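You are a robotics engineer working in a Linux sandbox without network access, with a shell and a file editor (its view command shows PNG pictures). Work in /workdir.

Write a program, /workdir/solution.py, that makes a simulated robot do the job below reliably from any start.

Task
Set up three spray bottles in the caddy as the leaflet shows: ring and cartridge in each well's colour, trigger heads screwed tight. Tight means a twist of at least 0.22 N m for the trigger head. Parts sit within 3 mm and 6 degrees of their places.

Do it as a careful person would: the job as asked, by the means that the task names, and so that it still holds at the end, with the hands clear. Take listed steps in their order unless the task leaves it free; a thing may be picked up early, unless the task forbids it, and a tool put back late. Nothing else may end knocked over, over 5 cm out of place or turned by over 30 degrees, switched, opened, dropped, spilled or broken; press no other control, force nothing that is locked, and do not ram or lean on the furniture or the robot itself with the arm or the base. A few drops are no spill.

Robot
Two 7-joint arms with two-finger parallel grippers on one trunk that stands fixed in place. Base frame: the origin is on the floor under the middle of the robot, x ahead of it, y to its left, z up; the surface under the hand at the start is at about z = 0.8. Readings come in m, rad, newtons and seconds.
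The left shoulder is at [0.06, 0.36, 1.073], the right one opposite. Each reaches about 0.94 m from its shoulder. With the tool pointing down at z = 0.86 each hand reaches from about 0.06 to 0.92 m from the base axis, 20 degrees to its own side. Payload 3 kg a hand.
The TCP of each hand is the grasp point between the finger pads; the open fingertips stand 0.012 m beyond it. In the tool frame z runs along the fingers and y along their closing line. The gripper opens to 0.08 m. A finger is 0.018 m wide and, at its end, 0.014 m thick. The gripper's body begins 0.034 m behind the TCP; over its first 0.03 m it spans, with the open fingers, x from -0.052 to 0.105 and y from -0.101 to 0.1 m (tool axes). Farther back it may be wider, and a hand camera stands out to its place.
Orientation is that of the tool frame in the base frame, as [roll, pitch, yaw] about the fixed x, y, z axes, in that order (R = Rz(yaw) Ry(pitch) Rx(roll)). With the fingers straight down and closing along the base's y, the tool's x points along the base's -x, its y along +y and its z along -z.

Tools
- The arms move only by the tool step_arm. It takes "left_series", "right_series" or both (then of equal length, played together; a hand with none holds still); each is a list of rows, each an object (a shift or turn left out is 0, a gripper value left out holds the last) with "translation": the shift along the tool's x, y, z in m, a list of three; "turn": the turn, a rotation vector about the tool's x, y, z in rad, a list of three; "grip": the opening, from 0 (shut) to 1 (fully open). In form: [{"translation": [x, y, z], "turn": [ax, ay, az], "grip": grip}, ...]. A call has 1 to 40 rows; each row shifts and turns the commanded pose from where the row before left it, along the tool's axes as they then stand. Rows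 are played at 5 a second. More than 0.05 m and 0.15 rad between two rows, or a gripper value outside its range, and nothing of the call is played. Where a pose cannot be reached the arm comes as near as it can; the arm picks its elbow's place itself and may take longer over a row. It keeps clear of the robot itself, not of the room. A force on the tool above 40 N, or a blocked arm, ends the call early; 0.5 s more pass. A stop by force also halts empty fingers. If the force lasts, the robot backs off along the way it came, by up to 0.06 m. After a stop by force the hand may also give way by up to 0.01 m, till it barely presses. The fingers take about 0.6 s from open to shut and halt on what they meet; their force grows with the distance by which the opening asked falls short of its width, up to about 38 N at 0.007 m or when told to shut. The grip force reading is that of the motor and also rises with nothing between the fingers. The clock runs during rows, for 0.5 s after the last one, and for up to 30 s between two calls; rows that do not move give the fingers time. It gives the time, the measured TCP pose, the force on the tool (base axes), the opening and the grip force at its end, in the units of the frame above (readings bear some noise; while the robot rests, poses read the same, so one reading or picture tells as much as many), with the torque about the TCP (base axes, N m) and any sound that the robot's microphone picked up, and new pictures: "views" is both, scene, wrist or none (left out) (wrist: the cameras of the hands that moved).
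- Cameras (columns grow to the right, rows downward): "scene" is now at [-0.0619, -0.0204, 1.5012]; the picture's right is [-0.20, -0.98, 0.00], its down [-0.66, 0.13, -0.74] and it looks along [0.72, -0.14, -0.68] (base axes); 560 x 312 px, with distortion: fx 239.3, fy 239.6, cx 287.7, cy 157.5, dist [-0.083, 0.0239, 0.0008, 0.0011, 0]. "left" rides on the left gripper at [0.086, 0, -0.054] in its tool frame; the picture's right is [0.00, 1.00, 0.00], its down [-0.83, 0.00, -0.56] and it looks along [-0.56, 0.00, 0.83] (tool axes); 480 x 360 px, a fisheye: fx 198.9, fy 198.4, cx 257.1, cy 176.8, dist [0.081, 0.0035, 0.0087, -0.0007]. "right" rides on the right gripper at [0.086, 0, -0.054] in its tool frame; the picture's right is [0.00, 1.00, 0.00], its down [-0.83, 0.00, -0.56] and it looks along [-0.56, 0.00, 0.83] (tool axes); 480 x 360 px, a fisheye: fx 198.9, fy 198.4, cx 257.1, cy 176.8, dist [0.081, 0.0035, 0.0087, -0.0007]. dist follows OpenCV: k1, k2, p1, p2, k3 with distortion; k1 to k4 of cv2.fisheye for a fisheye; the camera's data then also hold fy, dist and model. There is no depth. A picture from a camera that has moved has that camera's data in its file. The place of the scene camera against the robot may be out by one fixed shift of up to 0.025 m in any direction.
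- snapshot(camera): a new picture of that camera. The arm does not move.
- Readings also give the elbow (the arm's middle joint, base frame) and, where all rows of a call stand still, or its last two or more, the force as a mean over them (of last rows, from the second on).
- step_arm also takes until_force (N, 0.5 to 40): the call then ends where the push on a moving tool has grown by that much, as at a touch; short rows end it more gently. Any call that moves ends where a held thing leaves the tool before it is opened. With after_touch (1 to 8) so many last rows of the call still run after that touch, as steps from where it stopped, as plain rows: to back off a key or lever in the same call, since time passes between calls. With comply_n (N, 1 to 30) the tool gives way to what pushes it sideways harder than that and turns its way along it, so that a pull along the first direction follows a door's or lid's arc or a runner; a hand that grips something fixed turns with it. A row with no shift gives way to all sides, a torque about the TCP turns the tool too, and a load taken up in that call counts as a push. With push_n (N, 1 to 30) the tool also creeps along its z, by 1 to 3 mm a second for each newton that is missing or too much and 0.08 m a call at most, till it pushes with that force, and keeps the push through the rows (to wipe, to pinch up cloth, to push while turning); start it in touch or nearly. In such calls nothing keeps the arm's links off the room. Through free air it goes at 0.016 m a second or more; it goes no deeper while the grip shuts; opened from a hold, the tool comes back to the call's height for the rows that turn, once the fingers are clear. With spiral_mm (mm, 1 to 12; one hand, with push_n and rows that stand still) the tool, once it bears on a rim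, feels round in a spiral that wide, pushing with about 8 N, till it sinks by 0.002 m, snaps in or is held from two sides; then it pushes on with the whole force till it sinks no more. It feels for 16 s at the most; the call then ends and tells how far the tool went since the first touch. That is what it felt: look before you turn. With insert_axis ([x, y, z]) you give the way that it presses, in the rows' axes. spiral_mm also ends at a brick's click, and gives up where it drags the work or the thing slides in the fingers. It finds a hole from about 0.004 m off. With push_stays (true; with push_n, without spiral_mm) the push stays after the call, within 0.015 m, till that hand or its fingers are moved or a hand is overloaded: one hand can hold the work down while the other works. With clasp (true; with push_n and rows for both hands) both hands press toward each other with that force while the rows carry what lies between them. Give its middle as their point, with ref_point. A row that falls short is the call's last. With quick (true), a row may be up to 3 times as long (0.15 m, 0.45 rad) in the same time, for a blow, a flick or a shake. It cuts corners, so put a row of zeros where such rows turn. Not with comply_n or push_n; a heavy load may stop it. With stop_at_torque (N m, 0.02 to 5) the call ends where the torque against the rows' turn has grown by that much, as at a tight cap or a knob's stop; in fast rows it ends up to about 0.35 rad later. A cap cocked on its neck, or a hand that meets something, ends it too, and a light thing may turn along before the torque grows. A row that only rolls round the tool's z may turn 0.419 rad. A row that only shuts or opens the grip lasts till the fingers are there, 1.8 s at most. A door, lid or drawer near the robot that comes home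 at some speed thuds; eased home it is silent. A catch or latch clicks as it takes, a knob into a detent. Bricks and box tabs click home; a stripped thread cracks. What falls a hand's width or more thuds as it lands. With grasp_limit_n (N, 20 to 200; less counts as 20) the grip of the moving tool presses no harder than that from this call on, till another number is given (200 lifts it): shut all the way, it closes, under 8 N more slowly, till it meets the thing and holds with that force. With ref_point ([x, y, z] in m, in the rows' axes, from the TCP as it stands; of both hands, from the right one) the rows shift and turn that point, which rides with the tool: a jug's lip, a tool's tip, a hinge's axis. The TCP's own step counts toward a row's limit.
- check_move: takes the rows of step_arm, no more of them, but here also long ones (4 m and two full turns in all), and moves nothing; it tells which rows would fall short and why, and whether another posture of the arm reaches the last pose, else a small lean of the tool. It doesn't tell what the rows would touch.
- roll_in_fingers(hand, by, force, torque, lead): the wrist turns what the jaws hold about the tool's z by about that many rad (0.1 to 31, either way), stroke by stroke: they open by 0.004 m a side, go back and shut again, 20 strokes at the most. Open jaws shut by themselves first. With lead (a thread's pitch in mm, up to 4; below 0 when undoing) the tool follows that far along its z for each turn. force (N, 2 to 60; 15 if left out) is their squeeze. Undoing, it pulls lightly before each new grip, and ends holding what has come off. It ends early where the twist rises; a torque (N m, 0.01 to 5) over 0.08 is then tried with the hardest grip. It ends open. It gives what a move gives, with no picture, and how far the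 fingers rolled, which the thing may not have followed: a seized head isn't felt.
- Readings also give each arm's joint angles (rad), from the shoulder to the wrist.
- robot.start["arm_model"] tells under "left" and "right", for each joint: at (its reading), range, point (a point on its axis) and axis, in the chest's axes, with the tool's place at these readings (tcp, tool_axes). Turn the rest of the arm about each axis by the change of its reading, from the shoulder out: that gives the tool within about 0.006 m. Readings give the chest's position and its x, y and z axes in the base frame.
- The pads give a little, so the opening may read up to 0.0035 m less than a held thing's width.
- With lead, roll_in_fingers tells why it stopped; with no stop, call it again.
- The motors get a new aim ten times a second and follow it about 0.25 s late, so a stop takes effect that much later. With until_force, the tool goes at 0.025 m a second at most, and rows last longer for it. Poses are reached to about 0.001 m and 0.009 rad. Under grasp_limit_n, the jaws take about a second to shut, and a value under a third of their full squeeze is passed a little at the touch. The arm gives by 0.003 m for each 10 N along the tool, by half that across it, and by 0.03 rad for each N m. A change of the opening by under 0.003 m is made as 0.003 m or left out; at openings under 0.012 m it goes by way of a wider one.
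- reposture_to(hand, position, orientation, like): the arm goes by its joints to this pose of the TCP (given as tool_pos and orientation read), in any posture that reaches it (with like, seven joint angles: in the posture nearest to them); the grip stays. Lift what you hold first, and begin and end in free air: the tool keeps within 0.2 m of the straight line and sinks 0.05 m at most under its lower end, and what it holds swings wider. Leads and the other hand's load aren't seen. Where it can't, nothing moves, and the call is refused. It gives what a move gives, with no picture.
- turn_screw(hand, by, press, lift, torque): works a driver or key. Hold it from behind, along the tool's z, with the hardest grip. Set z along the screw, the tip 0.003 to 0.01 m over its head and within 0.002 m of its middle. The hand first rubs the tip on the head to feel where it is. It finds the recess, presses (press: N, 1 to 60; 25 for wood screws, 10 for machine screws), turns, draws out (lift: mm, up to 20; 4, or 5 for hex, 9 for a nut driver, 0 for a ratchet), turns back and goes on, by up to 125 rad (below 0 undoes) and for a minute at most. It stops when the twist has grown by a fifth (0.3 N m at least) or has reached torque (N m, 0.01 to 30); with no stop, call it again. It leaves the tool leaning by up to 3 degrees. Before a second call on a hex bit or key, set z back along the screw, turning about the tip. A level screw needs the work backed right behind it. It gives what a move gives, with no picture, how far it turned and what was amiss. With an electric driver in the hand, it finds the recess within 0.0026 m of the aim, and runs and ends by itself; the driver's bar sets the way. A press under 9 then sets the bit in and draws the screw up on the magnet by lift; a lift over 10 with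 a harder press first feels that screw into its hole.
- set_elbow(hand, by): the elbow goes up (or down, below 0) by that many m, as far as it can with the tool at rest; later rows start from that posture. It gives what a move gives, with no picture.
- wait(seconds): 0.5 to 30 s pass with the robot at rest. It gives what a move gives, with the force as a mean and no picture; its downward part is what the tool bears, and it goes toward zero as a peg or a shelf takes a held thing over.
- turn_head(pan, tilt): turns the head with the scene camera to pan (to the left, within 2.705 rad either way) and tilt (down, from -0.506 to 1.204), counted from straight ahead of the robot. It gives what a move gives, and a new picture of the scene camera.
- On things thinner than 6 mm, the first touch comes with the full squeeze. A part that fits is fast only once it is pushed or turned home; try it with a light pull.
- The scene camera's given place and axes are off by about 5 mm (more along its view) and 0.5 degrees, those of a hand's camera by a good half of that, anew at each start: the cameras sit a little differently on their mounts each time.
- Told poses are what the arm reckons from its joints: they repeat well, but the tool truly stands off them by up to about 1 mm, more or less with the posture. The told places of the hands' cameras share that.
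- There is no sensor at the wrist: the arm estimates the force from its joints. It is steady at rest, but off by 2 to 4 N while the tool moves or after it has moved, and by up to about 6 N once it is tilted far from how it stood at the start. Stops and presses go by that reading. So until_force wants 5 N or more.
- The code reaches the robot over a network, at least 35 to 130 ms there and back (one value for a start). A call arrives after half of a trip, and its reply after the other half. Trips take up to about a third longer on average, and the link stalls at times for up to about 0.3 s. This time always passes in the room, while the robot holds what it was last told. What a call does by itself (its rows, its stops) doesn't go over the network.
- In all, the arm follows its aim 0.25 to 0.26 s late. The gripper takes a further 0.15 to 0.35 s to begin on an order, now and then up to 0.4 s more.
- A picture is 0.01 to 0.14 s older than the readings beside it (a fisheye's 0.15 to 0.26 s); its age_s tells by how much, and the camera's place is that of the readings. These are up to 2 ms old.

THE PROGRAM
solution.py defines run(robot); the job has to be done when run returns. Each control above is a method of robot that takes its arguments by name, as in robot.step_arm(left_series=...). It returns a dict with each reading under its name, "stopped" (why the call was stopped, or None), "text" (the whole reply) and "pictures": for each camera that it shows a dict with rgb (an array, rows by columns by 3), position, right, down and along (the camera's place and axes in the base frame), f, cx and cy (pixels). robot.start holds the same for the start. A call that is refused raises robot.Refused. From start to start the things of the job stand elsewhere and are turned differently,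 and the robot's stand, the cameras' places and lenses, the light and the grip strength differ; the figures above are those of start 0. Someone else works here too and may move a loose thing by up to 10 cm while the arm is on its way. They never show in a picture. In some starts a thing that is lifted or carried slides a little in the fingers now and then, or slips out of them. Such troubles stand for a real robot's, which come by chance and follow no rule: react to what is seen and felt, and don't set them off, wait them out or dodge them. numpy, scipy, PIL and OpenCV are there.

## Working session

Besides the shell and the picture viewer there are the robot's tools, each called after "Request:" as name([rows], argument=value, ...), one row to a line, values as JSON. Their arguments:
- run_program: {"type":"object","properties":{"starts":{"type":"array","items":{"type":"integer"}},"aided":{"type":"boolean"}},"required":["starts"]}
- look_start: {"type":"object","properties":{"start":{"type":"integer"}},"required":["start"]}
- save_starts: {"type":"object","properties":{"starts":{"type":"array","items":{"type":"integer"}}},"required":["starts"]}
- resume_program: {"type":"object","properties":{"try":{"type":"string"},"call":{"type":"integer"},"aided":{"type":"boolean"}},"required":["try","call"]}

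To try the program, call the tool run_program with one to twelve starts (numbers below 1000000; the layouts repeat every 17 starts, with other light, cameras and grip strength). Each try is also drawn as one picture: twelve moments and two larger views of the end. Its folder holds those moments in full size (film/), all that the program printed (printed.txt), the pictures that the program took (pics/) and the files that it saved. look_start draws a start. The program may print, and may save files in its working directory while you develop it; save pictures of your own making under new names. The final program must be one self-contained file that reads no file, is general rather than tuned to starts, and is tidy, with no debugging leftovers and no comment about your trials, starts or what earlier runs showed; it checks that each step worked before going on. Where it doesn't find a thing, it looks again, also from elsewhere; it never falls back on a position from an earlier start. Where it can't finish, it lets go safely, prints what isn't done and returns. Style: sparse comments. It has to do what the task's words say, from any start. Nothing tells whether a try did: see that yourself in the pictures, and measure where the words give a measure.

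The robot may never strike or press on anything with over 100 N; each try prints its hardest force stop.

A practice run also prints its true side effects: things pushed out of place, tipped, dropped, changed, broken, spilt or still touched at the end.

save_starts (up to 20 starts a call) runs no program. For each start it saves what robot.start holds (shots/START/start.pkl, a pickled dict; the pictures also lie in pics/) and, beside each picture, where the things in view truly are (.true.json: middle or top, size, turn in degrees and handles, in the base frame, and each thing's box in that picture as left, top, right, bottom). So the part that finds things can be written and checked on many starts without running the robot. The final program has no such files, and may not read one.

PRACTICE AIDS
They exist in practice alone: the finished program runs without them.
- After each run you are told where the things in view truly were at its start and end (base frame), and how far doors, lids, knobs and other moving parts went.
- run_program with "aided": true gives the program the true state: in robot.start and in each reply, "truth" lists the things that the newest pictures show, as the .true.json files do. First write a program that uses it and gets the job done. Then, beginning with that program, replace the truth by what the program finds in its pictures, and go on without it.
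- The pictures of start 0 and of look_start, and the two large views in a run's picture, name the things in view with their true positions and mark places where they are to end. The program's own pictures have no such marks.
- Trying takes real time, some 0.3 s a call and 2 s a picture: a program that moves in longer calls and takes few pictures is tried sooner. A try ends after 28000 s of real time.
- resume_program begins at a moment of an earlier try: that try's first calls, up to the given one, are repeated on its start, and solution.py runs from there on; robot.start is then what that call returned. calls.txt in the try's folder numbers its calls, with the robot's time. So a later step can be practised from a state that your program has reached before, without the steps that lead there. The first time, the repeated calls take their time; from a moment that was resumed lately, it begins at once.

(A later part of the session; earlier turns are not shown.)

```bash
cd /workdir; cat src/a_geom.py src/b_vision.py
```

```text
"""Sets up three spray bottles in the caddy: bottles, rings, cartridges, then trigger heads."""
import itertools

import cv2
import numpy as np
from scipy.spatial import ConvexHull, cKDTree
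from scipy.spatial.transform import Rotation

MM = 0.001
DEG = np.pi / 180
X, Y, Z = np.eye(3)
COUNTER = 0.800
MAT = COUNTER + 12 * MM
COLOURS = ("red", "green", "blue")
PARTS = ("bottle", "ring", "cartridge", "head")
CHANNEL = {"red": 0, "green": 1, "blue": 2, "white": 3, "dark": 4}


# ---------------------------------------------------------------- poses

def pose(p=(0, 0, 0), R=np.eye(3)):
    T = np.eye(4)
    T[:3, :3], T[:3, 3] = R, p
    return T


def turn(axis, angle):
    """A turn about the axis, or a stack of them for a row of angles."""
    T = np.tile(np.eye(4), np.shape(angle) + (1, 1))
    T[..., :3, :3] = Rotation.from_rotvec(np.multiply.outer(angle, axis)).as_matrix()
    return T


def shift(axis, distance):
    steps = np.multiply.outer(distance, axis)
    T = np.tile(np.eye(4), steps.shape[:-1] + (1, 1))
    T[..., :3, 3] = steps
    return T


def twist(d):
    return pose(d[:3], Rotation.from_rotvec(d[3:]).as_matrix())


def inv(T):
    return np.linalg.inv(T)


def carry(T, points):
    return points @ T[..., :3, :3].swapaxes(-1, -2) + (T[:3, 3] if T.ndim == 2 else T[:, None, :3, 3])


def unit(v):
    return v / np.maximum(np.linalg.norm(v, axis=-1, keepdims=True), 1e-12)


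def rotvec(R):
    return Rotation.from_matrix(R).as_rotvec()


def heading(v):
    return np.arctan2(v[..., 1], v[..., 0])


def wrap(angle, period=2 * np.pi):
    return (angle + period / 2) % period - period / 2


def lean(T):
    return np.arccos(np.clip(T[..., 2, 2], -1, 1))


DOWN = turn(Y, np.pi)


# ---------------------------------------------------------------- shapes (given in mm)

def lathe(*profile, sides=24):
    a = np.arange(sides) * 2 * np.pi / sides
    return np.vstack([np.c_[r * np.cos(a), r * np.sin(a), np.full(sides, z)] for r, z in profile])


def block(x, y, z):
    return np.array(list(itertools.product(x, y, z)), float)


def slab(half, *outline):
    return np.array([(x, y, z) for x, z in outline for y in (-half, half)], float)


def rounded(half, r, z):
    a = (np.arange(16) - np.arange(16) // 4) * np.pi / 6
    corner = np.repeat([(1, 1), (-1, 1), (-1, -1), (1, -1)], 4, axis=0) * (half - r)
    return np.c_[corner + r * np.c_[np.cos(a), np.sin(a)], np.full(16, z)]


def square(half, x, y, z):
    return np.array([(x + a * half, y + b * half, z) for a, b in ((1, 1), (-1, 1), (-1, -1), (1, -1))])


def along(a, b, step):
    n = max(1, int(round(np.linalg.norm(b - a) / step)))
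    return a + (b - a) * ((np.arange(n) + 0.5) / n)[:, None]


class Piece:
    """A convex solid of one tone. Holes are outlines on its top face, darker than the face."""

    def __init__(self, points, tone, holes=(), creases=False, clear=False):
        self.hull = ConvexHull(points * MM)
        self.corners = self.hull.points[self.hull.vertices]
        self.planes = np.unique(np.round(self.hull.equations, 7), axis=0)
        self.centre = self.corners.mean(0)
        self.radius = np.linalg.norm(self.corners - self.centre, axis=1).max()
        self.tone, self.holes, self.creases, self.clear = tone, holes, creases, clear

    def edges(self, step):
        """Rows of point, tangent, the two face normals, the way out of the tone, crease flag."""
        hull = self.hull
        for i, near in enumerate(hull.neighbors):
            for k, j in enumerate(near):
                n1, n2 = hull.equations[i, :3], hull.equations[j, :3]
                if i < j and n1 @ n2 < 0.9999:
                    a, b = hull.points[np.delete(hull.simplices[i], k)]
                    for p in along(a, b, step):
                        yield np.r_[p, unit(b - a), n1, n2, unit(n1 + n2), self.creases and n1 @ n2 < 0.6]
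        for hole in self.holes:
            for a, b in zip(hole * MM, np.roll(hole, -1, 0) * MM):
                for p in along(a, b, step):
                    yield np.r_[p, unit(b - a), Z, -Z, np.cross(Z, unit(b - a)), 2]

    def skin(self, step):
        points = []
        for a, b, c in self.hull.points[self.hull.simplices]:
            n = int(max(np.linalg.norm(u - v) for u, v in ((a, b), (b, c), (c, a))) / step * 1.5) + 1
            i, j = np.triu_indices(n + 1)
            points.append(a + np.outer(i, b - a) / n + np.outer(j - i, c - a) / n)
        points = np.vstack([self.corners] + points)
        return points[np.unique(np.floor(points / step), axis=0, return_index=True)[1]]

    def depth(self, points):
        return -(points @ self.planes[:, :3].T + self.planes[:, 3]).max(-1)

    def hides(self, eye, points, near=1.2 * MM):
        """Whether the lines from the points to the eye pass through the solid."""
        height = points @ self.planes[:, :3].T + self.planes[:, 3]
        slope = unit(eye - points) @ self.planes[:, :3].T
        with np.errstate(divide="ignore", invalid="ignore"):
            t = -(height + 0.1 * MM) / slope
        enter = np.where(slope < 0, t, -np.inf).max(1)
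        leave = np.where(slope >= 0, t, np.inf).min(1)
        return (leave > enter) & (leave > near) & (enter < np.linalg.norm(eye - points, axis=1))


class Shape:
    def __init__(self, pieces, step):
        self.pieces = pieces
        rows = []
        for piece in pieces:
            own = np.array([np.r_[row, CHANNEL.get(piece.tone, -1)] for row in piece.edges(step * MM)])
            for other in pieces:
                if other is not piece and other.tone == piece.tone:
                    own = own[other.depth(own[:, :3]) < -0.3 * MM]
            rows.append(own)
        rows = np.vstack(rows)
        self.point, self.tangent, self.face1, self.face2, self.out = rows[:, :15].reshape(-1, 5, 3).swapaxes(0, 1)
        self.mark, self.channel = rows[:, 15].astype(int), rows[:, 16].astype(int)
        self.corners = np.vstack([piece.corners for piece in pieces])
        self.centre = (self.corners.min(0) + self.corners.max(0)) / 2
        self.radius = np.linalg.norm(self.corners - self.centre, axis=1).max()
        self.middle = np.average([p.centre for p in pieces], 0, [p.hull.volume for p in pieces])
        self.opaque = not any(piece.clear for piece in pieces)
        self.enough = 0.5 if self.opaque else 0.38
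        self.skin = np.vstack([piece.skin(max(4, min(step, 8)) * MM) for piece in pieces if piece.radius < 0.3])

    def hides(self, eye, points):
        hidden = np.zeros(len(points), bool)
        ray = unit(eye - points)
        for piece in self.pieces:
            close = np.linalg.norm(np.cross(piece.centre - points, ray), axis=1) < piece.radius
            if close.any() and not piece.clear:
                hidden[close] |= piece.hides(eye, points[close])
        return hidden

    def outline(self, eye):
        """The edge samples seen from the eye, and which of them border the tone."""
        first, second = (np.sum((eye - self.point) * face, 1) > 0 for face in (self.face1, self.face2))
        rim = np.where(self.mark == 2, first, first != second)
        seen = np.flatnonzero(rim | (first & second & (self.mark == 1)))
        seen = seen[~self.hides(eye, self.point[seen] + np.outer(self.mark[seen] == 2, 1.5 * MM * Z))]
        return seen, rim[seen]


def ring_shape(colour):
    wall = lathe((14.5, 0), (21.9, 0), (14.5, 12.5), (21.9, 12.5)).reshape(4, 24, 3)
    return Shape([Piece(wall[:, [k - 2, k - 1, k]].reshape(-1, 3), colour, creases=True) for k in range(0, 24, 2)], 3.5)


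def cartridge_shape(colour):
    return Shape([Piece(lathe((10.2, 0.5), (10.2, 46.3)), colour),
                  Piece(lathe((14, 46.3), (14, 48.8)), "white", holes=[lathe((3.1, 48.8), sides=12)])], 3)


def post_pieces(foot):
    return [Piece(lathe((7.7, 0), (7.7, 103), sides=16) + foot, "grey"),
            Piece(lathe((14, 103), (14, 114.5), sides=16) + foot, "grey", creases=True,
                  holes=[lathe((3.9, 114.5), sides=12) + foot])]


POSTS = [np.array([115, y, 114.5]) for y in (-120, 0, 120)]
WELLS = [np.array([0, y, 40.8]) for y in (100, 0, -100)]
SHAPES = {
    "bottle": Shape([
        Piece(np.vstack([rounded(22.8, 6.5, 0), rounded(24.6, 8.2, 1.8), rounded(24.6, 8.2, 84.6),
                         rounded(22.8, 6.5, 86.4)]), "glass", clear=True),
        Piece(lathe((18, 86.4), (18, 86.9)), "white"),
        Piece(lathe((13.8, 86.4), (13.8, 116.2)), "white", holes=[lathe((11.4, 116.2))])], 4),
    "head": Shape([
        Piece(lathe((2, 0), (2, 94.6), sides=12), "white"),
        Piece(lathe((17.9, 94.6), (17.9, 113)), "white"),
        Piece(lathe((11.5, 113), (11.5, 133)), "white"),
        Piece(slab(10.4, (-23.7, 140), (-23.7, 145.4), (-10, 153.2), (37.4, 154.9), (37.4, 137.8),
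                   (11.2, 131.9), (-12.9, 131.9)), "white"),
        Piece(block((37.4, 50.7), (-6.4, 6.4), (142, 153)), "grey"),
        Piece(slab(4.8, (24.7, 137.8), (36.2, 137.8), (49, 108.2), (45, 105.6)), "grey")], 4),
    "caddy": Shape([Piece(block((-36, 36), (-145, 145), (0, 40.8)), "white", creases=True,
                          holes=[square(26, *well) for well in WELLS])], 7),
    "board": Shape([Piece(block((-158.4, 158.4), (-389.4, 389.4), (-0.5, 0)), "dark")]
                   + [piece for post in POSTS for piece in post_pieces(post * (1, 1, 0))], 14),
    "leaflet": Shape([Piece(slab(208, (-96, 2), (51, 2), (55, 267)), "grey", creases=True),
                      Piece(block((-96, 98), (-208, 208), (0, 2)), "grey")], 12),
}
SHAPES["board"].skin = MM * np.vstack([lathe(*((14, z) for z in np.linspace(4, 114.5, 15)), (7, 114.5), sides=14)
                                       + post * (1, 1, 0) for post in POSTS])
for _colour in COLOURS:
    SHAPES[_colour + " ring"] = ring_shape(_colour)
    SHAPES[_colour + " cartridge"] = cartridge_shape(_colour)


class Body:
    def __init__(self, name, T):
        self.name, self.T, self.shape = name, T, SHAPES[name]
        self.kind = name.split()[-1]
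        self.views, self.score, self.moves = [], 0.0, 0

    @property
    def centre(self):
        return carry(self.T, self.shape.centre)

    @property
    def skin(self):
        return carry(self.T, self.shape.skin)

    def at(self, T):
        return Body(self.name, T)

    def hides(self, eye, points):
        back = inv(self.T)
        return self.shape.hides(carry(back, eye), carry(back, points))


# ---------------------------------------------------------------- pictures

def hand_pieces(opening):
    pieces = [Piece(block((-22, 22), (-104, 104), (-110, -33)), "grey")]
    gap = opening / MM / 2
    for side in (-1, 1):
        tip = block((-10.5, 10.5), (gap - 0.5, gap + 15), (-6, 14))
        root = block((-14, 14), (gap + 6, gap + 30), (-36, -20))
        pieces.append(Piece(np.vstack([tip, root]) * (1, side, 1), "grey"))
    return pieces


class View:
    """A picture of a hand's fisheye; `mount` is that camera's correction, shared by its views."""

    def __init__(self, picture, tool, opening, mount):
        axes = Rotation.from_matrix(np.c_[picture["right"], picture["down"], picture["along"]]).as_matrix()
        self.told, self.tool, self.mount = pose(picture["position"], axes), tool, mount
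        self.focus = np.array([picture["f"], picture["fy"]])
        self.middle = np.array([picture["cx"], picture["cy"]])
        self.dist = np.r_[np.asarray(picture["dist"])[::-1], 1]
        rgb = np.asarray(picture["rgb"], np.float32)
        self.valid = self.free_pixels(rgb.shape, opening)
        self.develop(rgb)

    def free_pixels(self, size, opening):
        v, u = np.mgrid[1.5:size[0]:4, 1.5:size[1]:4]
        flat = (np.c_[u.ravel(), v.ravel()] - self.middle) / self.focus
        table = np.linspace(0, 1.4, 100)
        angle = np.interp(np.linalg.norm(flat, axis=1), table * np.polyval(self.dist, table ** 2), table)
        in_tool = inv(self.tool) @ self.told
        far = carry(in_tool, np.c_[unit(flat) * np.sin(angle)[:, None], np.cos(angle)])
        free = angle < 62 * DEG
        for piece in hand_pieces(opening):
            free &= ~piece.hides(in_tool[:3, 3], far)
        free = cv2.resize(free.reshape(u.shape).astype(np.float32), size[1::-1])
        free[:3], free[-3:], free[:, :3], free[:, -3:] = 0, 0, 0, 0
        return (free > 0.9).astype(np.float32)

    def develop(self, rgb):
        pixels = rgb[self.valid > 0]
        grey = pixels[np.ptp(pixels, axis=1) < 0.25 * pixels.max(1)]
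        rgb = rgb / grey.mean(0)
        rgb /= np.percentile(rgb.mean(2)[self.valid > 0], 92)
        self.rgb = cv2.GaussianBlur(rgb, (0, 0), 0.6).astype(np.float32)
        low, middle, high = np.moveaxis(np.sort(self.rgb, 2), 2, 0)
        hues = np.clip(2.5 * (self.rgb - middle[..., None]) / (high[..., None] + 0.15) - 0.15, 0, 1)
        self.tones = np.dstack([hues, np.minimum(low, 1.3), 1 - np.minimum(high, 1.0)])
        steps = np.linalg.norm(self.rgb[:, 1:] - self.rgb[:, :-1], axis=2)
        self.grain = np.percentile(steps[self.valid[:, 1:] > 0], 35)

    @property
    def T(self):
        return self.told @ twist(self.mount)

    def project(self, points):
        T = self.T
        q = (points - T[:3, 3]) @ T[:3, :3]
        r = np.hypot(q[..., 0], q[..., 1]) + 1e-9
        angle = np.minimum(np.arctan2(r, q[..., 2]), 1.5)
        return q[..., :2] * (angle * np.polyval(self.dist, angle ** 2) / r)[..., None] * self.focus + self.middle


def sample(image, uv, how=cv2.INTER_LINEAR):
    return cv2.remap(image, uv.astype(np.float32), None, how)


class Edges:
    """Where a body's edges should lie in a view, and where the picture has them."""

    def __init__(self, body, view, reach, others=()):
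        shape, eye = body.shape, view.T[:3, 3]
        seen, rim = shape.outline(carry(inv(body.T), eye))
        self.total = len(seen)
        points = carry(body.T, shape.point[seen])
        uv = view.project(points)
        keep = sample(view.valid, uv[:, None])[:, 0] > 0.99 if len(seen) else np.zeros(0, bool)
        for other in others:
            if keep.any() and np.linalg.norm(np.cross(other.centre - eye, unit(body.centre - eye))) < (
                    other.shape.radius + shape.radius):
                keep[keep] = ~other.hides(eye, points[keep])
        self.count = keep.sum()
        if self.count < 6:
            self.count = 0
            return
        seen, rim, uv, self.points = seen[keep], rim[keep], uv[keep], points[keep]
        slope = (view.project(self.points[:, None] + 1e-5 * np.eye(3)) - uv[:, None]) / 1e-5
        run, out = (np.einsum("ni,nij->nj", v[seen] @ body.T[:3, :3].T, slope) for v in (shape.tangent, shape.out))
        self.length = np.linalg.norm(run, axis=1) / np.linalg.norm(slope, axis=(1, 2)) * np.sqrt(2)
        run = unit(run)
        normal = run[:, ::-1] * (1, -1)
        normal *= np.where(np.sum(normal * out, 1) < 0, -1, 1)[:, None]
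        self.slope = np.einsum("nij,nj->ni", slope, normal)
        self.uv, self.normal = uv, normal
        self.trace(view, run, np.where(rim, shape.channel[seen], -1), reach)

    def trace(self, view, run, channel, reach):
        steps = np.arange(-np.ceil(reach) - 1.5, np.ceil(reach) + 1.6, 0.5)
        line = self.uv[:, None] + steps[:, None] * self.normal[:, None]
        rgb = sum(sample(view.rgb, line + s * run[:, None], cv2.INTER_CUBIC) for s in (-1, 0, 1)) / 3
        strength = np.linalg.norm(rgb[:, 2:] - rgb[:, :-2], axis=2)
        tones = np.dstack([sample(view.tones[..., :4], line), sample(view.tones[..., 4], line)])
        tone = tones[np.arange(self.count), :, channel]
        falls = (tone[:, :-2] > tone[:, 2:]) | (channel < 0)[:, None]
        rows, steps = np.arange(self.count), steps[2:-2]
        inner = strength[:, 1:-1]
        peak = (inner >= strength[:, :-2]) & (inner > strength[:, 2:])
        merit = peak * np.where(falls[:, 1:-1], 1, np.where(channel < 3, 0.05, 0.2)[:, None])
        merit = merit * np.sqrt(inner) * np.exp(-0.7 * (steps / reach) ** 2)
        best = merit.argmax(1)
        a, b, c = (strength[rows, best + k] for k in range(3))
        self.miss = steps[best] + 0.25 * (a - c) / np.minimum(a - 2 * b + c, -1e-6)
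        self.trust = (merit[rows, best] > 0) * b ** 2 / (b ** 2 + (2.5 * view.grain) ** 2) * np.minimum(self.length, 1)
        self.trust *= np.where(falls[rows, best + 1], 1, np.where(channel < 3, 0.05, 0.5))


def support(body, views, others=()):
    """The share of the body's visible edges that the pictures bear out."""
    found = expected = 0.0
    for view in views:
        edges = Edges(body, view, 3, others)
        if edges.count:
            weight = 1 / np.linalg.norm(body.centre - view.T[:3, 3]) ** 2
            found += weight * np.sum(edges.trust * np.exp(-(edges.miss / 0.9) ** 2))
            expected += weight * np.minimum(edges.length, 1).sum()
    return found / expected if expected else 0.0


FLAT = np.array([20 * MM, 20 * MM, 0.1 * MM, 0.05 * DEG, 0.05 * DEG, 20 * DEG])
FREE = np.array([20 * MM, 20 * MM, 10 * MM, 15 * DEG, 15 * DEG, 20 * DEG])
MOUNT = np.array([2.5 * MM, 2.5 * MM, 3 * MM, 0.3 * DEG, 0.3 * DEG, 0.3 * DEG])
COARSE, FINE = (6, 5, 4, 3, 2, 2, 1.5), (3, 2, 2, 1.5)


def fit(bodies, views, slack, reaches=COARSE, others=(), frame=None, mounts=()):
    """Moves the bodies, and the given camera mounts, till the edges match the pictures.

    The slack tells how far a body may shift and turn, about the frame's origin and axes.
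    """
    size = 6 * (len(bodies) + len(mounts))
    spread = np.r_[np.broadcast_to(slack, (len(bodies), 6)).ravel(), np.tile(MOUNT, len(mounts))]
    frames = [pose(body.centre) if frame is None else frame for body in bodies]
    begin = [body.T for body in bodies]
    state = np.r_[np.zeros(6 * len(bodies)), np.ravel(mounts)]
    for reach in reaches:
        blocks = []
        for (i, body), view in itertools.product(enumerate(bodies), views):
            edges = Edges(body, view, reach, [b for b in (*bodies, *others) if b is not body])
            if not edges.count:
                continue
            J = np.zeros((edges.count, size))
            pivots = [(i, frames[i] @ pose(state[6 * i:6 * i + 3]), 1)]
            pivots += [(len(bodies) + k, view.T, -1) for k, mount in enumerate(mounts) if mount is view.mount]
            for k, F, sign in pivots:
                lever = np.cross(edges.points - F[:3, 3], edges.slope)
                J[:, 6 * k:6 * k + 6] = sign * np.c_[edges.slope @ F[:3, :3], lever @ F[:3, :3]]
            blocks.append((J, edges.miss, edges.trust))
        if not blocks:
            return
        J, miss, trust = (np.concatenate(part) for part in zip(*blocks))
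        step = np.zeros(size)
        for scale in (reach, reach / 2, reach / 3):
            weight = trust / (1 + ((miss - J @ step) / scale) ** 2) ** 2 / (0.25 * reach + 0.4) ** 2
            step = np.linalg.solve((J.T * weight) @ J + np.diag(spread ** -2),
                                   J.T @ (weight * miss) - state / spread ** 2)
        state += step
        for i, body in enumerate(bodies):
            body.T = frames[i] @ twist(state[6 * i:6 * i + 6]) @ inv(frames[i]) @ begin[i]
        for mount, value in zip(mounts, state[6 * len(bodies):].reshape(-1, 6)):
            mount[:] = value
```

```bash
cd /workdir; cat src/c_search.py src/d_arm.py
```

```text
# ---------------------------------------------------------------- finding things

CELL, LEVEL = 2.5 * MM, 4 * MM
LYING = {"bottle": 90, "cartridge": 86, "head": 101}


class Mosaic:
    """The views laid over each other on level planes: five tones and the doubled edge angle."""

    def __init__(self, views, low, high):
        self.views, self.low, self.levels = views, np.asarray(low[:2]), {}
        self.size = 4 * np.ceil((np.asarray(high[:2]) - self.low) / CELL / 4).astype(int)

    def level(self, k):
        if k not in self.levels:
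            i, j = np.mgrid[1.5:self.size[0]:4, 1.5:self.size[1]:4]
            points = np.dstack([self.low[0] + CELL * i, self.low[1] + CELL * j, np.full(i.shape, k * LEVEL)])
            total, weights = 0.0, 1.0
            for view in self.views:
                near = np.linalg.norm(points - view.T[:3, 3], axis=2, keepdims=True) ** -4
                fine = cv2.resize(np.dstack([view.project(points), near]).astype(np.float32), None, fx=4, fy=4)
                uv = fine[..., :2]
                weight = fine[..., 2] * cv2.erode(sample(view.valid, uv), None)
                rgb = sample(view.rgb, uv)
                gx, gy = (cv2.Sobel(rgb, -1, *order, scale=0.125) for order in ((0, 1), (1, 0)))
                xx, yy, xy = (cv2.transform(product, np.ones((1, 3))) for product in (gx * gx, gy * gy, gx * gy))
                edge = np.dstack([xx - yy, 2 * xy]) / (xx + yy + np.float32(2 * view.grain) ** 2)[..., None]
                total = total + weight[..., None] * np.dstack([sample(view.tones, uv), edge])
                weights = weights + weight
            mean = cv2.GaussianBlur(total / weights[..., None], (0, 0), 0.8)
            self.levels[k] = np.ascontiguousarray(np.moveaxis(mean, 2, 0))
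        return self.levels[k]

    def gather(self, points, channel, weights):
        """The weighted sum of a channel over the points, moved from the origin to each cell."""
        cells, index = np.unique(np.round(points / (CELL, CELL, LEVEL)).astype(int), axis=0, return_inverse=True)
        total = np.zeros(self.size, np.float32)
        nx, ny = self.size
        for (i, j, k), weight in zip(cells, np.bincount(index.ravel(), weights).astype(np.float32)):
            total[max(-i, 0):nx - max(i, 0), max(-j, 0):ny - max(j, 0)] += (
                weight * self.level(k)[channel, max(i, 0):nx + min(i, 0), max(j, 0):ny + min(j, 0)])
        return total

    def mean(self, points, channel):
        points = points[::len(points) // 30 + 1]
        return self.gather(points, channel, np.ones(len(points)) / len(points)) if len(points) else 0.0

    def match(self, body):
        shape, R = body.shape, body.T[:3, :3]
        bulk = np.linalg.norm(shape.point - shape.middle, axis=1) < (65 * MM if body.kind == "head" else 1)
        seen, rim = shape.outline(carry(inv(body.T), body.centre + Z))
        seen, rim = seen[bulk[seen]], rim[bulk[seen]]
        run = shape.tangent[seen] @ R.T
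        across = unit(np.cross(run, Z))
        across *= np.sign(np.sum(across * (shape.out[seen] @ R.T), 1))[:, None]
        points, angle = carry(body.T, shape.point[seen]), 2 * heading(across)
        flat = np.linalg.norm(run[:, :2], axis=1)
        flat /= flat.sum()
        score = self.gather(points, 5, flat * np.cos(angle)) + self.gather(points, 6, flat * np.sin(angle))
        inside = carry(body.T, shape.point - 2 * MM * shape.out)
        for channel in sorted(set(shape.channel) - {-1}, reverse=True) if shape.opaque else ():
            own = self.mean(inside[bulk & (shape.channel == channel)], channel)
            score += own - self.mean((points + 5 * MM * across)[rim & (shape.channel[seen] == channel)], channel)
            if channel < len(COLOURS):
                score *= np.minimum(4 * own, 1)
        return score

    def peaks(self, name, poses, count, allowed=None):
        """The best matches of the named thing, lying in one of the poses."""
        scores = np.array([self.match(Body(name, T)) for T in poses])
        attitudes = np.array([np.r_[T[:3, 2], T[2, :3]] for T in poses])
        places = self.low + CELL * np.dstack(np.indices(self.size))
        if allowed is not None:
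            scores[:, ~allowed(places)] = -np.inf
        found = []
        for _ in range(count):
            k, i, j = np.unravel_index(scores.argmax(), scores.shape)
            found.append(Body(name, pose(np.r_[places[i, j], 0]) @ poses[k]))
            alike = np.linalg.norm(attitudes - attitudes[k], axis=1) < 0.6
            scores[alike, max(i - 8, 0):i + 9, max(j - 8, 0):j + 9] = -np.inf
        return found


def resting(name, tipped, floor, yaws):
    """Poses of a thing with its middle over the origin and its lowest point on the floor (degrees)."""
    shape, poses = SHAPES[name], []
    for side in (-90, 90) if name == "head" else (0,):
        attitude = turn(Y, tipped * DEG) @ turn(Z, side * DEG)
        x, y, _ = carry(attitude, shape.middle)
        T = pose((-x, -y, floor - carry(attitude, shape.corners)[:, 2].min())) @ attitude
        poses += [turn(Z, yaw * DEG) @ T for yaw in yaws]
    return poses


def rests(name, usual):
    """Groups of poses in which a part usually lies, or else may lie."""
    def tipped(angle, floor, step):
        return resting(name, angle, floor, range(0, 360, step))

    kind = name.split()[-1]
    if usual:
        return [tipped(LYING["head"], MAT, 12) if kind == "head" else
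                resting(name, 0, MAT, range(0, 90, 15) if kind == "bottle" else [0])]
    if kind == "ring":
        return [tipped(0, COUNTER, 360) + tipped(28, COUNTER, 45)]
    if kind == "cartridge":
        return [tipped(86, COUNTER, 20) + tipped(86, MAT, 20), tipped(180, MAT, 360) + tipped(0, COUNTER, 360)]
    if kind == "bottle":
        return [tipped(20, COUNTER, 30), tipped(90, COUNTER, 12), tipped(90, MAT, 12)]
    return [tipped(101, MAT, 12), tipped(89, COUNTER, 12) + tipped(101, COUNTER, 12), tipped(114, COUNTER, 12)]


def nearest_views(body, views, count=5):
    def worth(view):
        uv = view.project(carry(body.T, body.shape.point[::7]))
        return sample(view.valid, uv[:, None]).mean() / np.linalg.norm(body.centre - view.T[:3, 3]) ** 2

    return sorted((view for view in views if worth(view) > 1), key=worth, reverse=True)[:count]


def overlap(a, b):
    if np.linalg.norm(a.centre - b.centre) > a.shape.radius + b.shape.radius:
        return False
    points = carry(inv(b.T) @ a.T, np.array([piece.centre for piece in a.shape.pieces] + [a.shape.middle]))
    return any((piece.depth(points) > 0).any() for piece in b.shape.pieces)


def settle(body, views, others, reaches=COARSE):
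    """Fits a loose part freely, and then flat on the mat if the pictures allow that."""
    body.views = nearest_views(body, views)
    fit([body], body.views, FREE, reaches, others)
    body.score = support(body, body.views, others)
    if lean(body.T) < 14 * DEG and abs(body.T[2, 3] - MAT) < 6 * MM:
        flat = body.at(pose(np.r_[body.centre[:2], MAT]) @ turn(Z, heading(body.T[:3, 0])))
        fit([flat], body.views, FLAT, FINE, others)
        score = support(flat, body.views, others)
        if score > body.score - 0.05:
            body.T, body.score = flat.T, score


def polish(body, views, others):
    """Fits a part that does not stand flat again from turned poses, and keeps the best."""
    if lean(body.T) > 1 * DEG:
        about, begin = pose(carry(body.T, body.shape.middle)), body.T
        for axis in np.vstack([np.eye(3), -np.eye(3)]):
            other = body.at(about @ turn(axis, (10 if body.kind == "head" else 22) * DEG) @ inv(about) @ begin)
            settle(other, views, others)
            if other.score > body.score + 0.01:
                body.T, body.score, body.views = other.T, other.score, other.views


def search(names, views, known, board, around=None):
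    """Finds as many of the named parts as it can; also gives the best of the rejected guesses."""
    def allowed(places):
        local = (places - board.T[:2, 3]) @ board.T[:2, :2]
        free = (abs(local[..., 0]) < 0.215) & (abs(local[..., 1]) < 0.56)
        for body in known + found:
            if body.kind in PARTS:
                free &= np.linalg.norm(places - carry(body.T, body.shape.middle)[:2], axis=2) > 22 * MM
        return free

    def fits_in(body):
        return body.name in missing and not any(
            overlap(body, other) or other.kind in PARTS and overlap(other, body) for other in known + found)

    middle, span = (board.T[:3, 3], (0.27, 0.6, 0)) if around is None else (around, (0.2, 0.2, 0))
    mosaic = Mosaic(views, middle - span, middle + span)
    missing, found, candidates = list(names), [], []
    for usual in (True, False):
        for name in sorted(set(missing)):
            for poses in rests(name, usual):
                for body in mosaic.peaks(name, poses, missing.count(name) + (2 if usual else 4), allowed):
                    if fits_in(body):
                        settle(body, views, known + found)
                        candidates.append(body)
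        candidates.sort(key=lambda body: -body.score)
        for body in candidates:
            if body.score > body.shape.enough + 0.12 * usual and fits_in(body):
                polish(body, views, known + found)
                found.append(body)
                missing.remove(body.name)
    return found, [body for body in candidates if fits_in(body)]


def locate(body, views, others=(), yaws=range(-40, 41, 4), anew=False):
    """Fits the caddy or the board, searching around its pose if it is not there. Tells if it was found."""
    def guesses():
        if not anew:
            yield body.at(body.T)
        if yaws:
            poses = [pose(MAT * Z, body.T[:3, :3]) @ turn(Z, yaw * DEG) for yaw in yaws]
            span = 0.22 + body.shape.radius
            yield from Mosaic(views, body.T[:3, 3] - span, body.T[:3, 3] + span).peaks(body.name, poses, 4)

    for guess in guesses():
        fit([guess], views, FLAT, COARSE, others)
        if support(guess, views, others) > body.shape.enough:
            body.T = guess.T
            return True
    return False


def locate_leaflet(board, views):
    guesses = [Body("leaflet", board.T @ pose((x, y, COUNTER - MAT)) @ turn(Z, yaw * DEG))
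               for x in (-0.04, 0, 0.04) for y in (0.62, 0.65, 0.68) for yaw in (-12, -4, 4, 12)]
    for guess in guesses:
        fit([guess], views, 3 * FLAT, (20, 14, 9, 6, 4))
        guess.score = support(guess, views)
    return max(guesses, key=lambda guess: guess.score)


def read_labels(caddy, views):
    """Turns the caddy's frame so that the labels lie at its -x, and gives the colour of each well."""
    patch, readings = block((-33, -31, -29), range(-14, 15, 2), [0]), []
    for T in (caddy.T, caddy.T @ turn(Z, np.pi)):
        tints = np.zeros((len(WELLS), len(COLOURS)))
        for view, (k, well) in itertools.product(views, enumerate(WELLS)):
            uv = view.project(carry(T, (patch + well) * MM))[:, None]
            tints[k] += (sample(view.tones[..., :3], uv)[:, 0] * sample(view.valid, uv)).mean(0) / len(views)
        readings += [(tints[range(3), order].min(), T, order) for order in itertools.permutations(range(3))]
    tint, caddy.T, order = max(readings, key=lambda reading: reading[0])
    return [COLOURS[k] for k in order] if tint > 0.02 else None


# ---------------------------------------------------------------- arms and room

class Arm:
    HOME = np.array([0, 0, 0, 1.9, 0, 1.25, -0.78])
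    STIFF = np.array([1, 0.3, 2, 0.3, 0.4, 0.3, 0.1])

    def __init__(self, side, start):
        model = start["arm_model"][side]
        chest = pose(start["chest position"], np.transpose(start["chest axes"]))
        self.side, self.mount = side, np.zeros(6)
        self.zero, (self.low, self.high) = np.array(model["at"]), np.transpose(model["range"])
        self.low[3] = max(self.low[3], 0.5)  # short of the straight elbow
        self.points = carry(chest, np.array(model["point"]))
        self.axes = unit(np.array(model["axis"]) @ chest[:3, :3].T)
        self.tool = chest @ pose(model["tcp"], Rotation.from_matrix(np.transpose(model["tool_axes"])).as_matrix())
        self.shoulder = self.points[1]

    def forward(self, q):
        """Tool poses, joint axes and joint places for rows of joint angles."""
        T = np.tile(np.eye(4), (len(q), 1, 1))
        R, axes, points = T[:, :3, :3], [], []
        for axis, point, angle in zip(self.axes, self.points, (q - self.zero).T[..., None, None]):
            axes.append(R @ axis)
            points.append(R @ point + T[:, :3, 3])
            K = np.cross(np.eye(3), axis)
            R[:] = R @ (np.eye(3) + np.sin(angle) * K + (1 - np.cos(angle)) * (K @ K))
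            T[:, :3, 3] = points[-1] - R @ point
        return T @ self.tool, np.stack(axes, 1), np.stack(points, 1)

    def inverse(self, T, q, rounds=30, pull=0.2):
        """Joint angles near q for the poses, and how far they fall short."""
        for left in range(rounds, 0, -1):
            now, axes, points = self.forward(q)
            error = np.c_[(T - now)[:, :3, 3], 0.2 * rotvec(T[:, :3, :3] @ now[:, :3, :3].swapaxes(1, 2))]
            Jt = np.concatenate([np.cross(axes, now[:, None, :3, 3] - points), 0.2 * axes], 2)
            J = Jt.swapaxes(1, 2)
            ease = np.maximum(self.low + 0.4 - q, 0) - np.maximum(q - self.high + 0.4, 0)
            drift = (pull * (left > 6) * (self.STIFF * (self.HOME - q) + 4 * ease))[..., None]
            step = (drift + Jt @ np.linalg.solve(J @ Jt + 2e-4 * np.eye(6), error[..., None] - J @ drift))[..., 0]
            step /= np.maximum(1, abs(step).max(1, keepdims=True) / 0.5)
            q = np.clip(q + step, self.low + 0.06, self.high - 0.06)
        return q, np.linalg.norm(error, axis=1)

    def spare_reach(self, T):
        """How much farther the wrist could get from the shoulder with the tool at each pose."""
        local = carry(inv(T), self.shoulder[None])[:, 0]
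        return 0.717 - np.hypot(np.hypot(local[:, 0], local[:, 1]) - 0.088, local[:, 2] + 0.21)

    def strain(self, q):
        room = np.minimum(q - self.low, self.high - q)
        return np.sum(self.STIFF * (q - self.HOME) ** 2 + 30 * np.maximum(0.4 - room, 0) ** 2, -1)

    def solve(self, T):
        """The easiest posture for each pose, and its strain (infinite if out of reach)."""
        goals, q = np.repeat(T, 3, 0), np.tile(self.HOME, (3 * len(T), 1))
        q[:, 0] = heading(goals[:, :3, 3] - self.shoulder)
        q[:, 4] = np.tile((0, 1.6, -1.6), len(T))
        roll = heading((inv(self.forward(q)[0]) @ goals)[:, :3, 0])
        q[:, 6] += wrap(roll)
        q, error = self.inverse(goals, q)
        strain = np.where(error < 0.5 * MM, self.strain(q), np.inf).reshape(-1, 3)
        return q.reshape(-1, 3, 7)[np.arange(len(T)), strain.argmin(1)], strain.min(1)


def box_gaps(points, boxes, corners=itertools.repeat(0.0)):
    """Signed distance from each point to the nearest of the boxes, whose upright edges may be rounded."""
    gaps = np.full(points.shape[:-1], np.inf, points.dtype)
    for box, radius in zip(boxes.astype(points.dtype), corners):
        x, y, z = (np.maximum(low - points[..., k], points[..., k] - high) for k, (low, high) in enumerate(box))
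        gaps = np.minimum(gaps, beyond(beyond(x + radius, y + radius) - radius, z))
    return gaps


def beyond(a, b):
    return np.sqrt(np.maximum(a, 0) ** 2 + np.maximum(b, 0) ** 2) + np.minimum(np.maximum(a, b), 0)


# Tool frame: palm, flange, plug, camera, boom, wrist, wrist knob. A finger counts y from its pad.
HAND = MM * np.array([[(-20, 20), (-104, 104), (-104, -35)], [(-32, 32), (-32, 32), (-105, -85)],
                      [(-54, 0), (-16, 16), (-82, -47)], [(72, 113), (-18, 18), (-85, -47)],
                      [(20, 100), (-14, 14), (-102, -70)], [(-45, 45), (-45, 45), (-215, -105)],
                      [(0, 80), (0, 80), (-158, -112)]])
HAND_CORNERS = [radius * MM for radius in (6, 32, 4, 2, 2, 45, 28)]
FINGER = MM * np.array([[(-9, 9), (0, 14.5), (-7.5, 12)], [(-10, 10), (0, 20), (-14, -7.5)],
                        [(-11, 11), (3, 26), (-35, -14)]])
# Board frame: what the hands may come close to, and the walls, shelf and stored things that they keep off.
FLOORS = np.array([[(-0.2, 1), (-1, 2), (-1, COUNTER - MAT)], [(-0.16, 0.16), (-0.39, 0.39), (-1, 0)]])
KEEP_OFF = MM * np.array([
    [(-999, 999), (-999, -620), (-99, 999)], [(440, 999), (-999, 999), (-99, 999)], [(250, 999), (-999, 999), (590, 999)],
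    [(226, 999), (-999, 999), (-99, 24)], [(210, 999), (0, 280), (-99, 52)], [(205, 999), (-430, -340), (-99, 72)],
    [(245, 999), (300, 999), (-99, 150)], [(290, 999), (140, 290), (-99, 300)], [(335, 999), (-999, 999), (-99, 300)],
    [(140, 999), (500, 999), (-99, 150)]])
FAR = 25 * MM


def hand_gaps(points, T, opening, sweep=0.0, far=14 * MM):
    """The least distance of the hand at each pose from the points; sweep adds its way in along z."""
    hand, finger = HAND.copy(), FINGER.copy()
    hand[:, 2, 0] -= sweep
    finger[:, 2, 0] -= sweep
    half, gaps = np.broadcast_to(opening, len(T)) / 2, np.full(len(T), far)
    for first in range(0, len(T), 24):
        rows = np.arange(first, min(first + 24, len(T)))
        middles = T[rows, :3, 3] - 0.08 * T[rows, :3, 2]
        near = points[((points > middles.min(0) - 0.16) & (points < middles.max(0) + 0.16)).all(1)]
        back = inv(T[rows]).astype(np.float32)
        x, y, z = (back[:, :3, :3] @ near.T.astype(np.float32) + back[:, :3, 3:]).swapaxes(0, 1)
        pad = abs(y) - half[rows, None].astype(np.float32)
        by_hand = (z < far - 35 * MM) & (abs(y) < 104 * MM + far) & (abs(x - 30 * MM) < 84 * MM + far)
        by_finger = (z < far + 12 * MM) & (abs(x) < 11 * MM + far) & (abs(pad - 13 * MM) < 13 * MM + far)
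        for close, across, boxes, corners in ((by_hand, y, hand, HAND_CORNERS), (by_finger, pad, finger, (0, 0, 0))):
            counts = close.sum(1)
            if counts.any():
                found = box_gaps(np.array([x[close], across[close], z[close]]).T, boxes, corners)
                hit = rows[counts > 0]
                gaps[hit] = np.minimum(gaps[hit], np.minimum.reduceat(found, (counts.cumsum() - counts)[counts > 0]))
    return gaps


class World:
    """What stands in the way: the given bodies and the room around the board."""

    def __init__(self, board, bodies, zones=()):
        self.back, self.zones = inv(board.T), np.array([*KEEP_OFF, *zones])
        self.points = np.vstack([body.skin for body in (board, *bodies)])
        self.tree = cKDTree(self.points)

    def room_gaps(self, T, opening):
        """Distances of the hand from the floors and from the zones."""
        hand, finger = (np.vstack([block(*box) for box in boxes]) for boxes in (HAND, FINGER))
        finger = finger + np.broadcast_to(opening, len(T))[:, None, None] * Y / 2
        corners = np.hstack([np.tile(hand, (len(T), 1, 1)), finger, finger * (1, -1, 1)])
        corners = carry(self.back @ T, corners).astype(np.float32)
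        floors = box_gaps(corners, FLOORS)
        floors[:, :len(hand)] -= 3 * MM
        return floors.min(1), box_gaps(corners, self.zones).min(1)

    def point_gaps(self, points, radius=0.0):
        """For each row of points, the least distance of balls around them from anything."""
        room = box_gaps(carry(self.back, points), np.vstack([FLOORS, self.zones]))
        things = self.tree.query(points, distance_upper_bound=radius + FAR)[0]
        return np.minimum(np.minimum(room, things).min(-1) - radius, FAR)

    def arm_gaps(self, arm, q):
        T, _, joints = arm.forward(q)
        forearm = [joints[:, 3] + share * (joints[:, 5] - joints[:, 3]) for share in (0, 0.4, 0.7, 1)]
        return self.point_gaps(np.stack(forearm + [T[:, :3, 3] - 0.21 * T[:, :3, 2]], 1), 62 * MM)

    def gaps(self, T, opening, load=None):
        """The least distance of the hand, and of the points that it carries, from anything."""
        gaps = np.min([*self.room_gaps(T, opening), hand_gaps(self.points, T, opening, far=FAR)], 0)
        return gaps if load is None else np.minimum(gaps, self.point_gaps(carry(T, load)))
```

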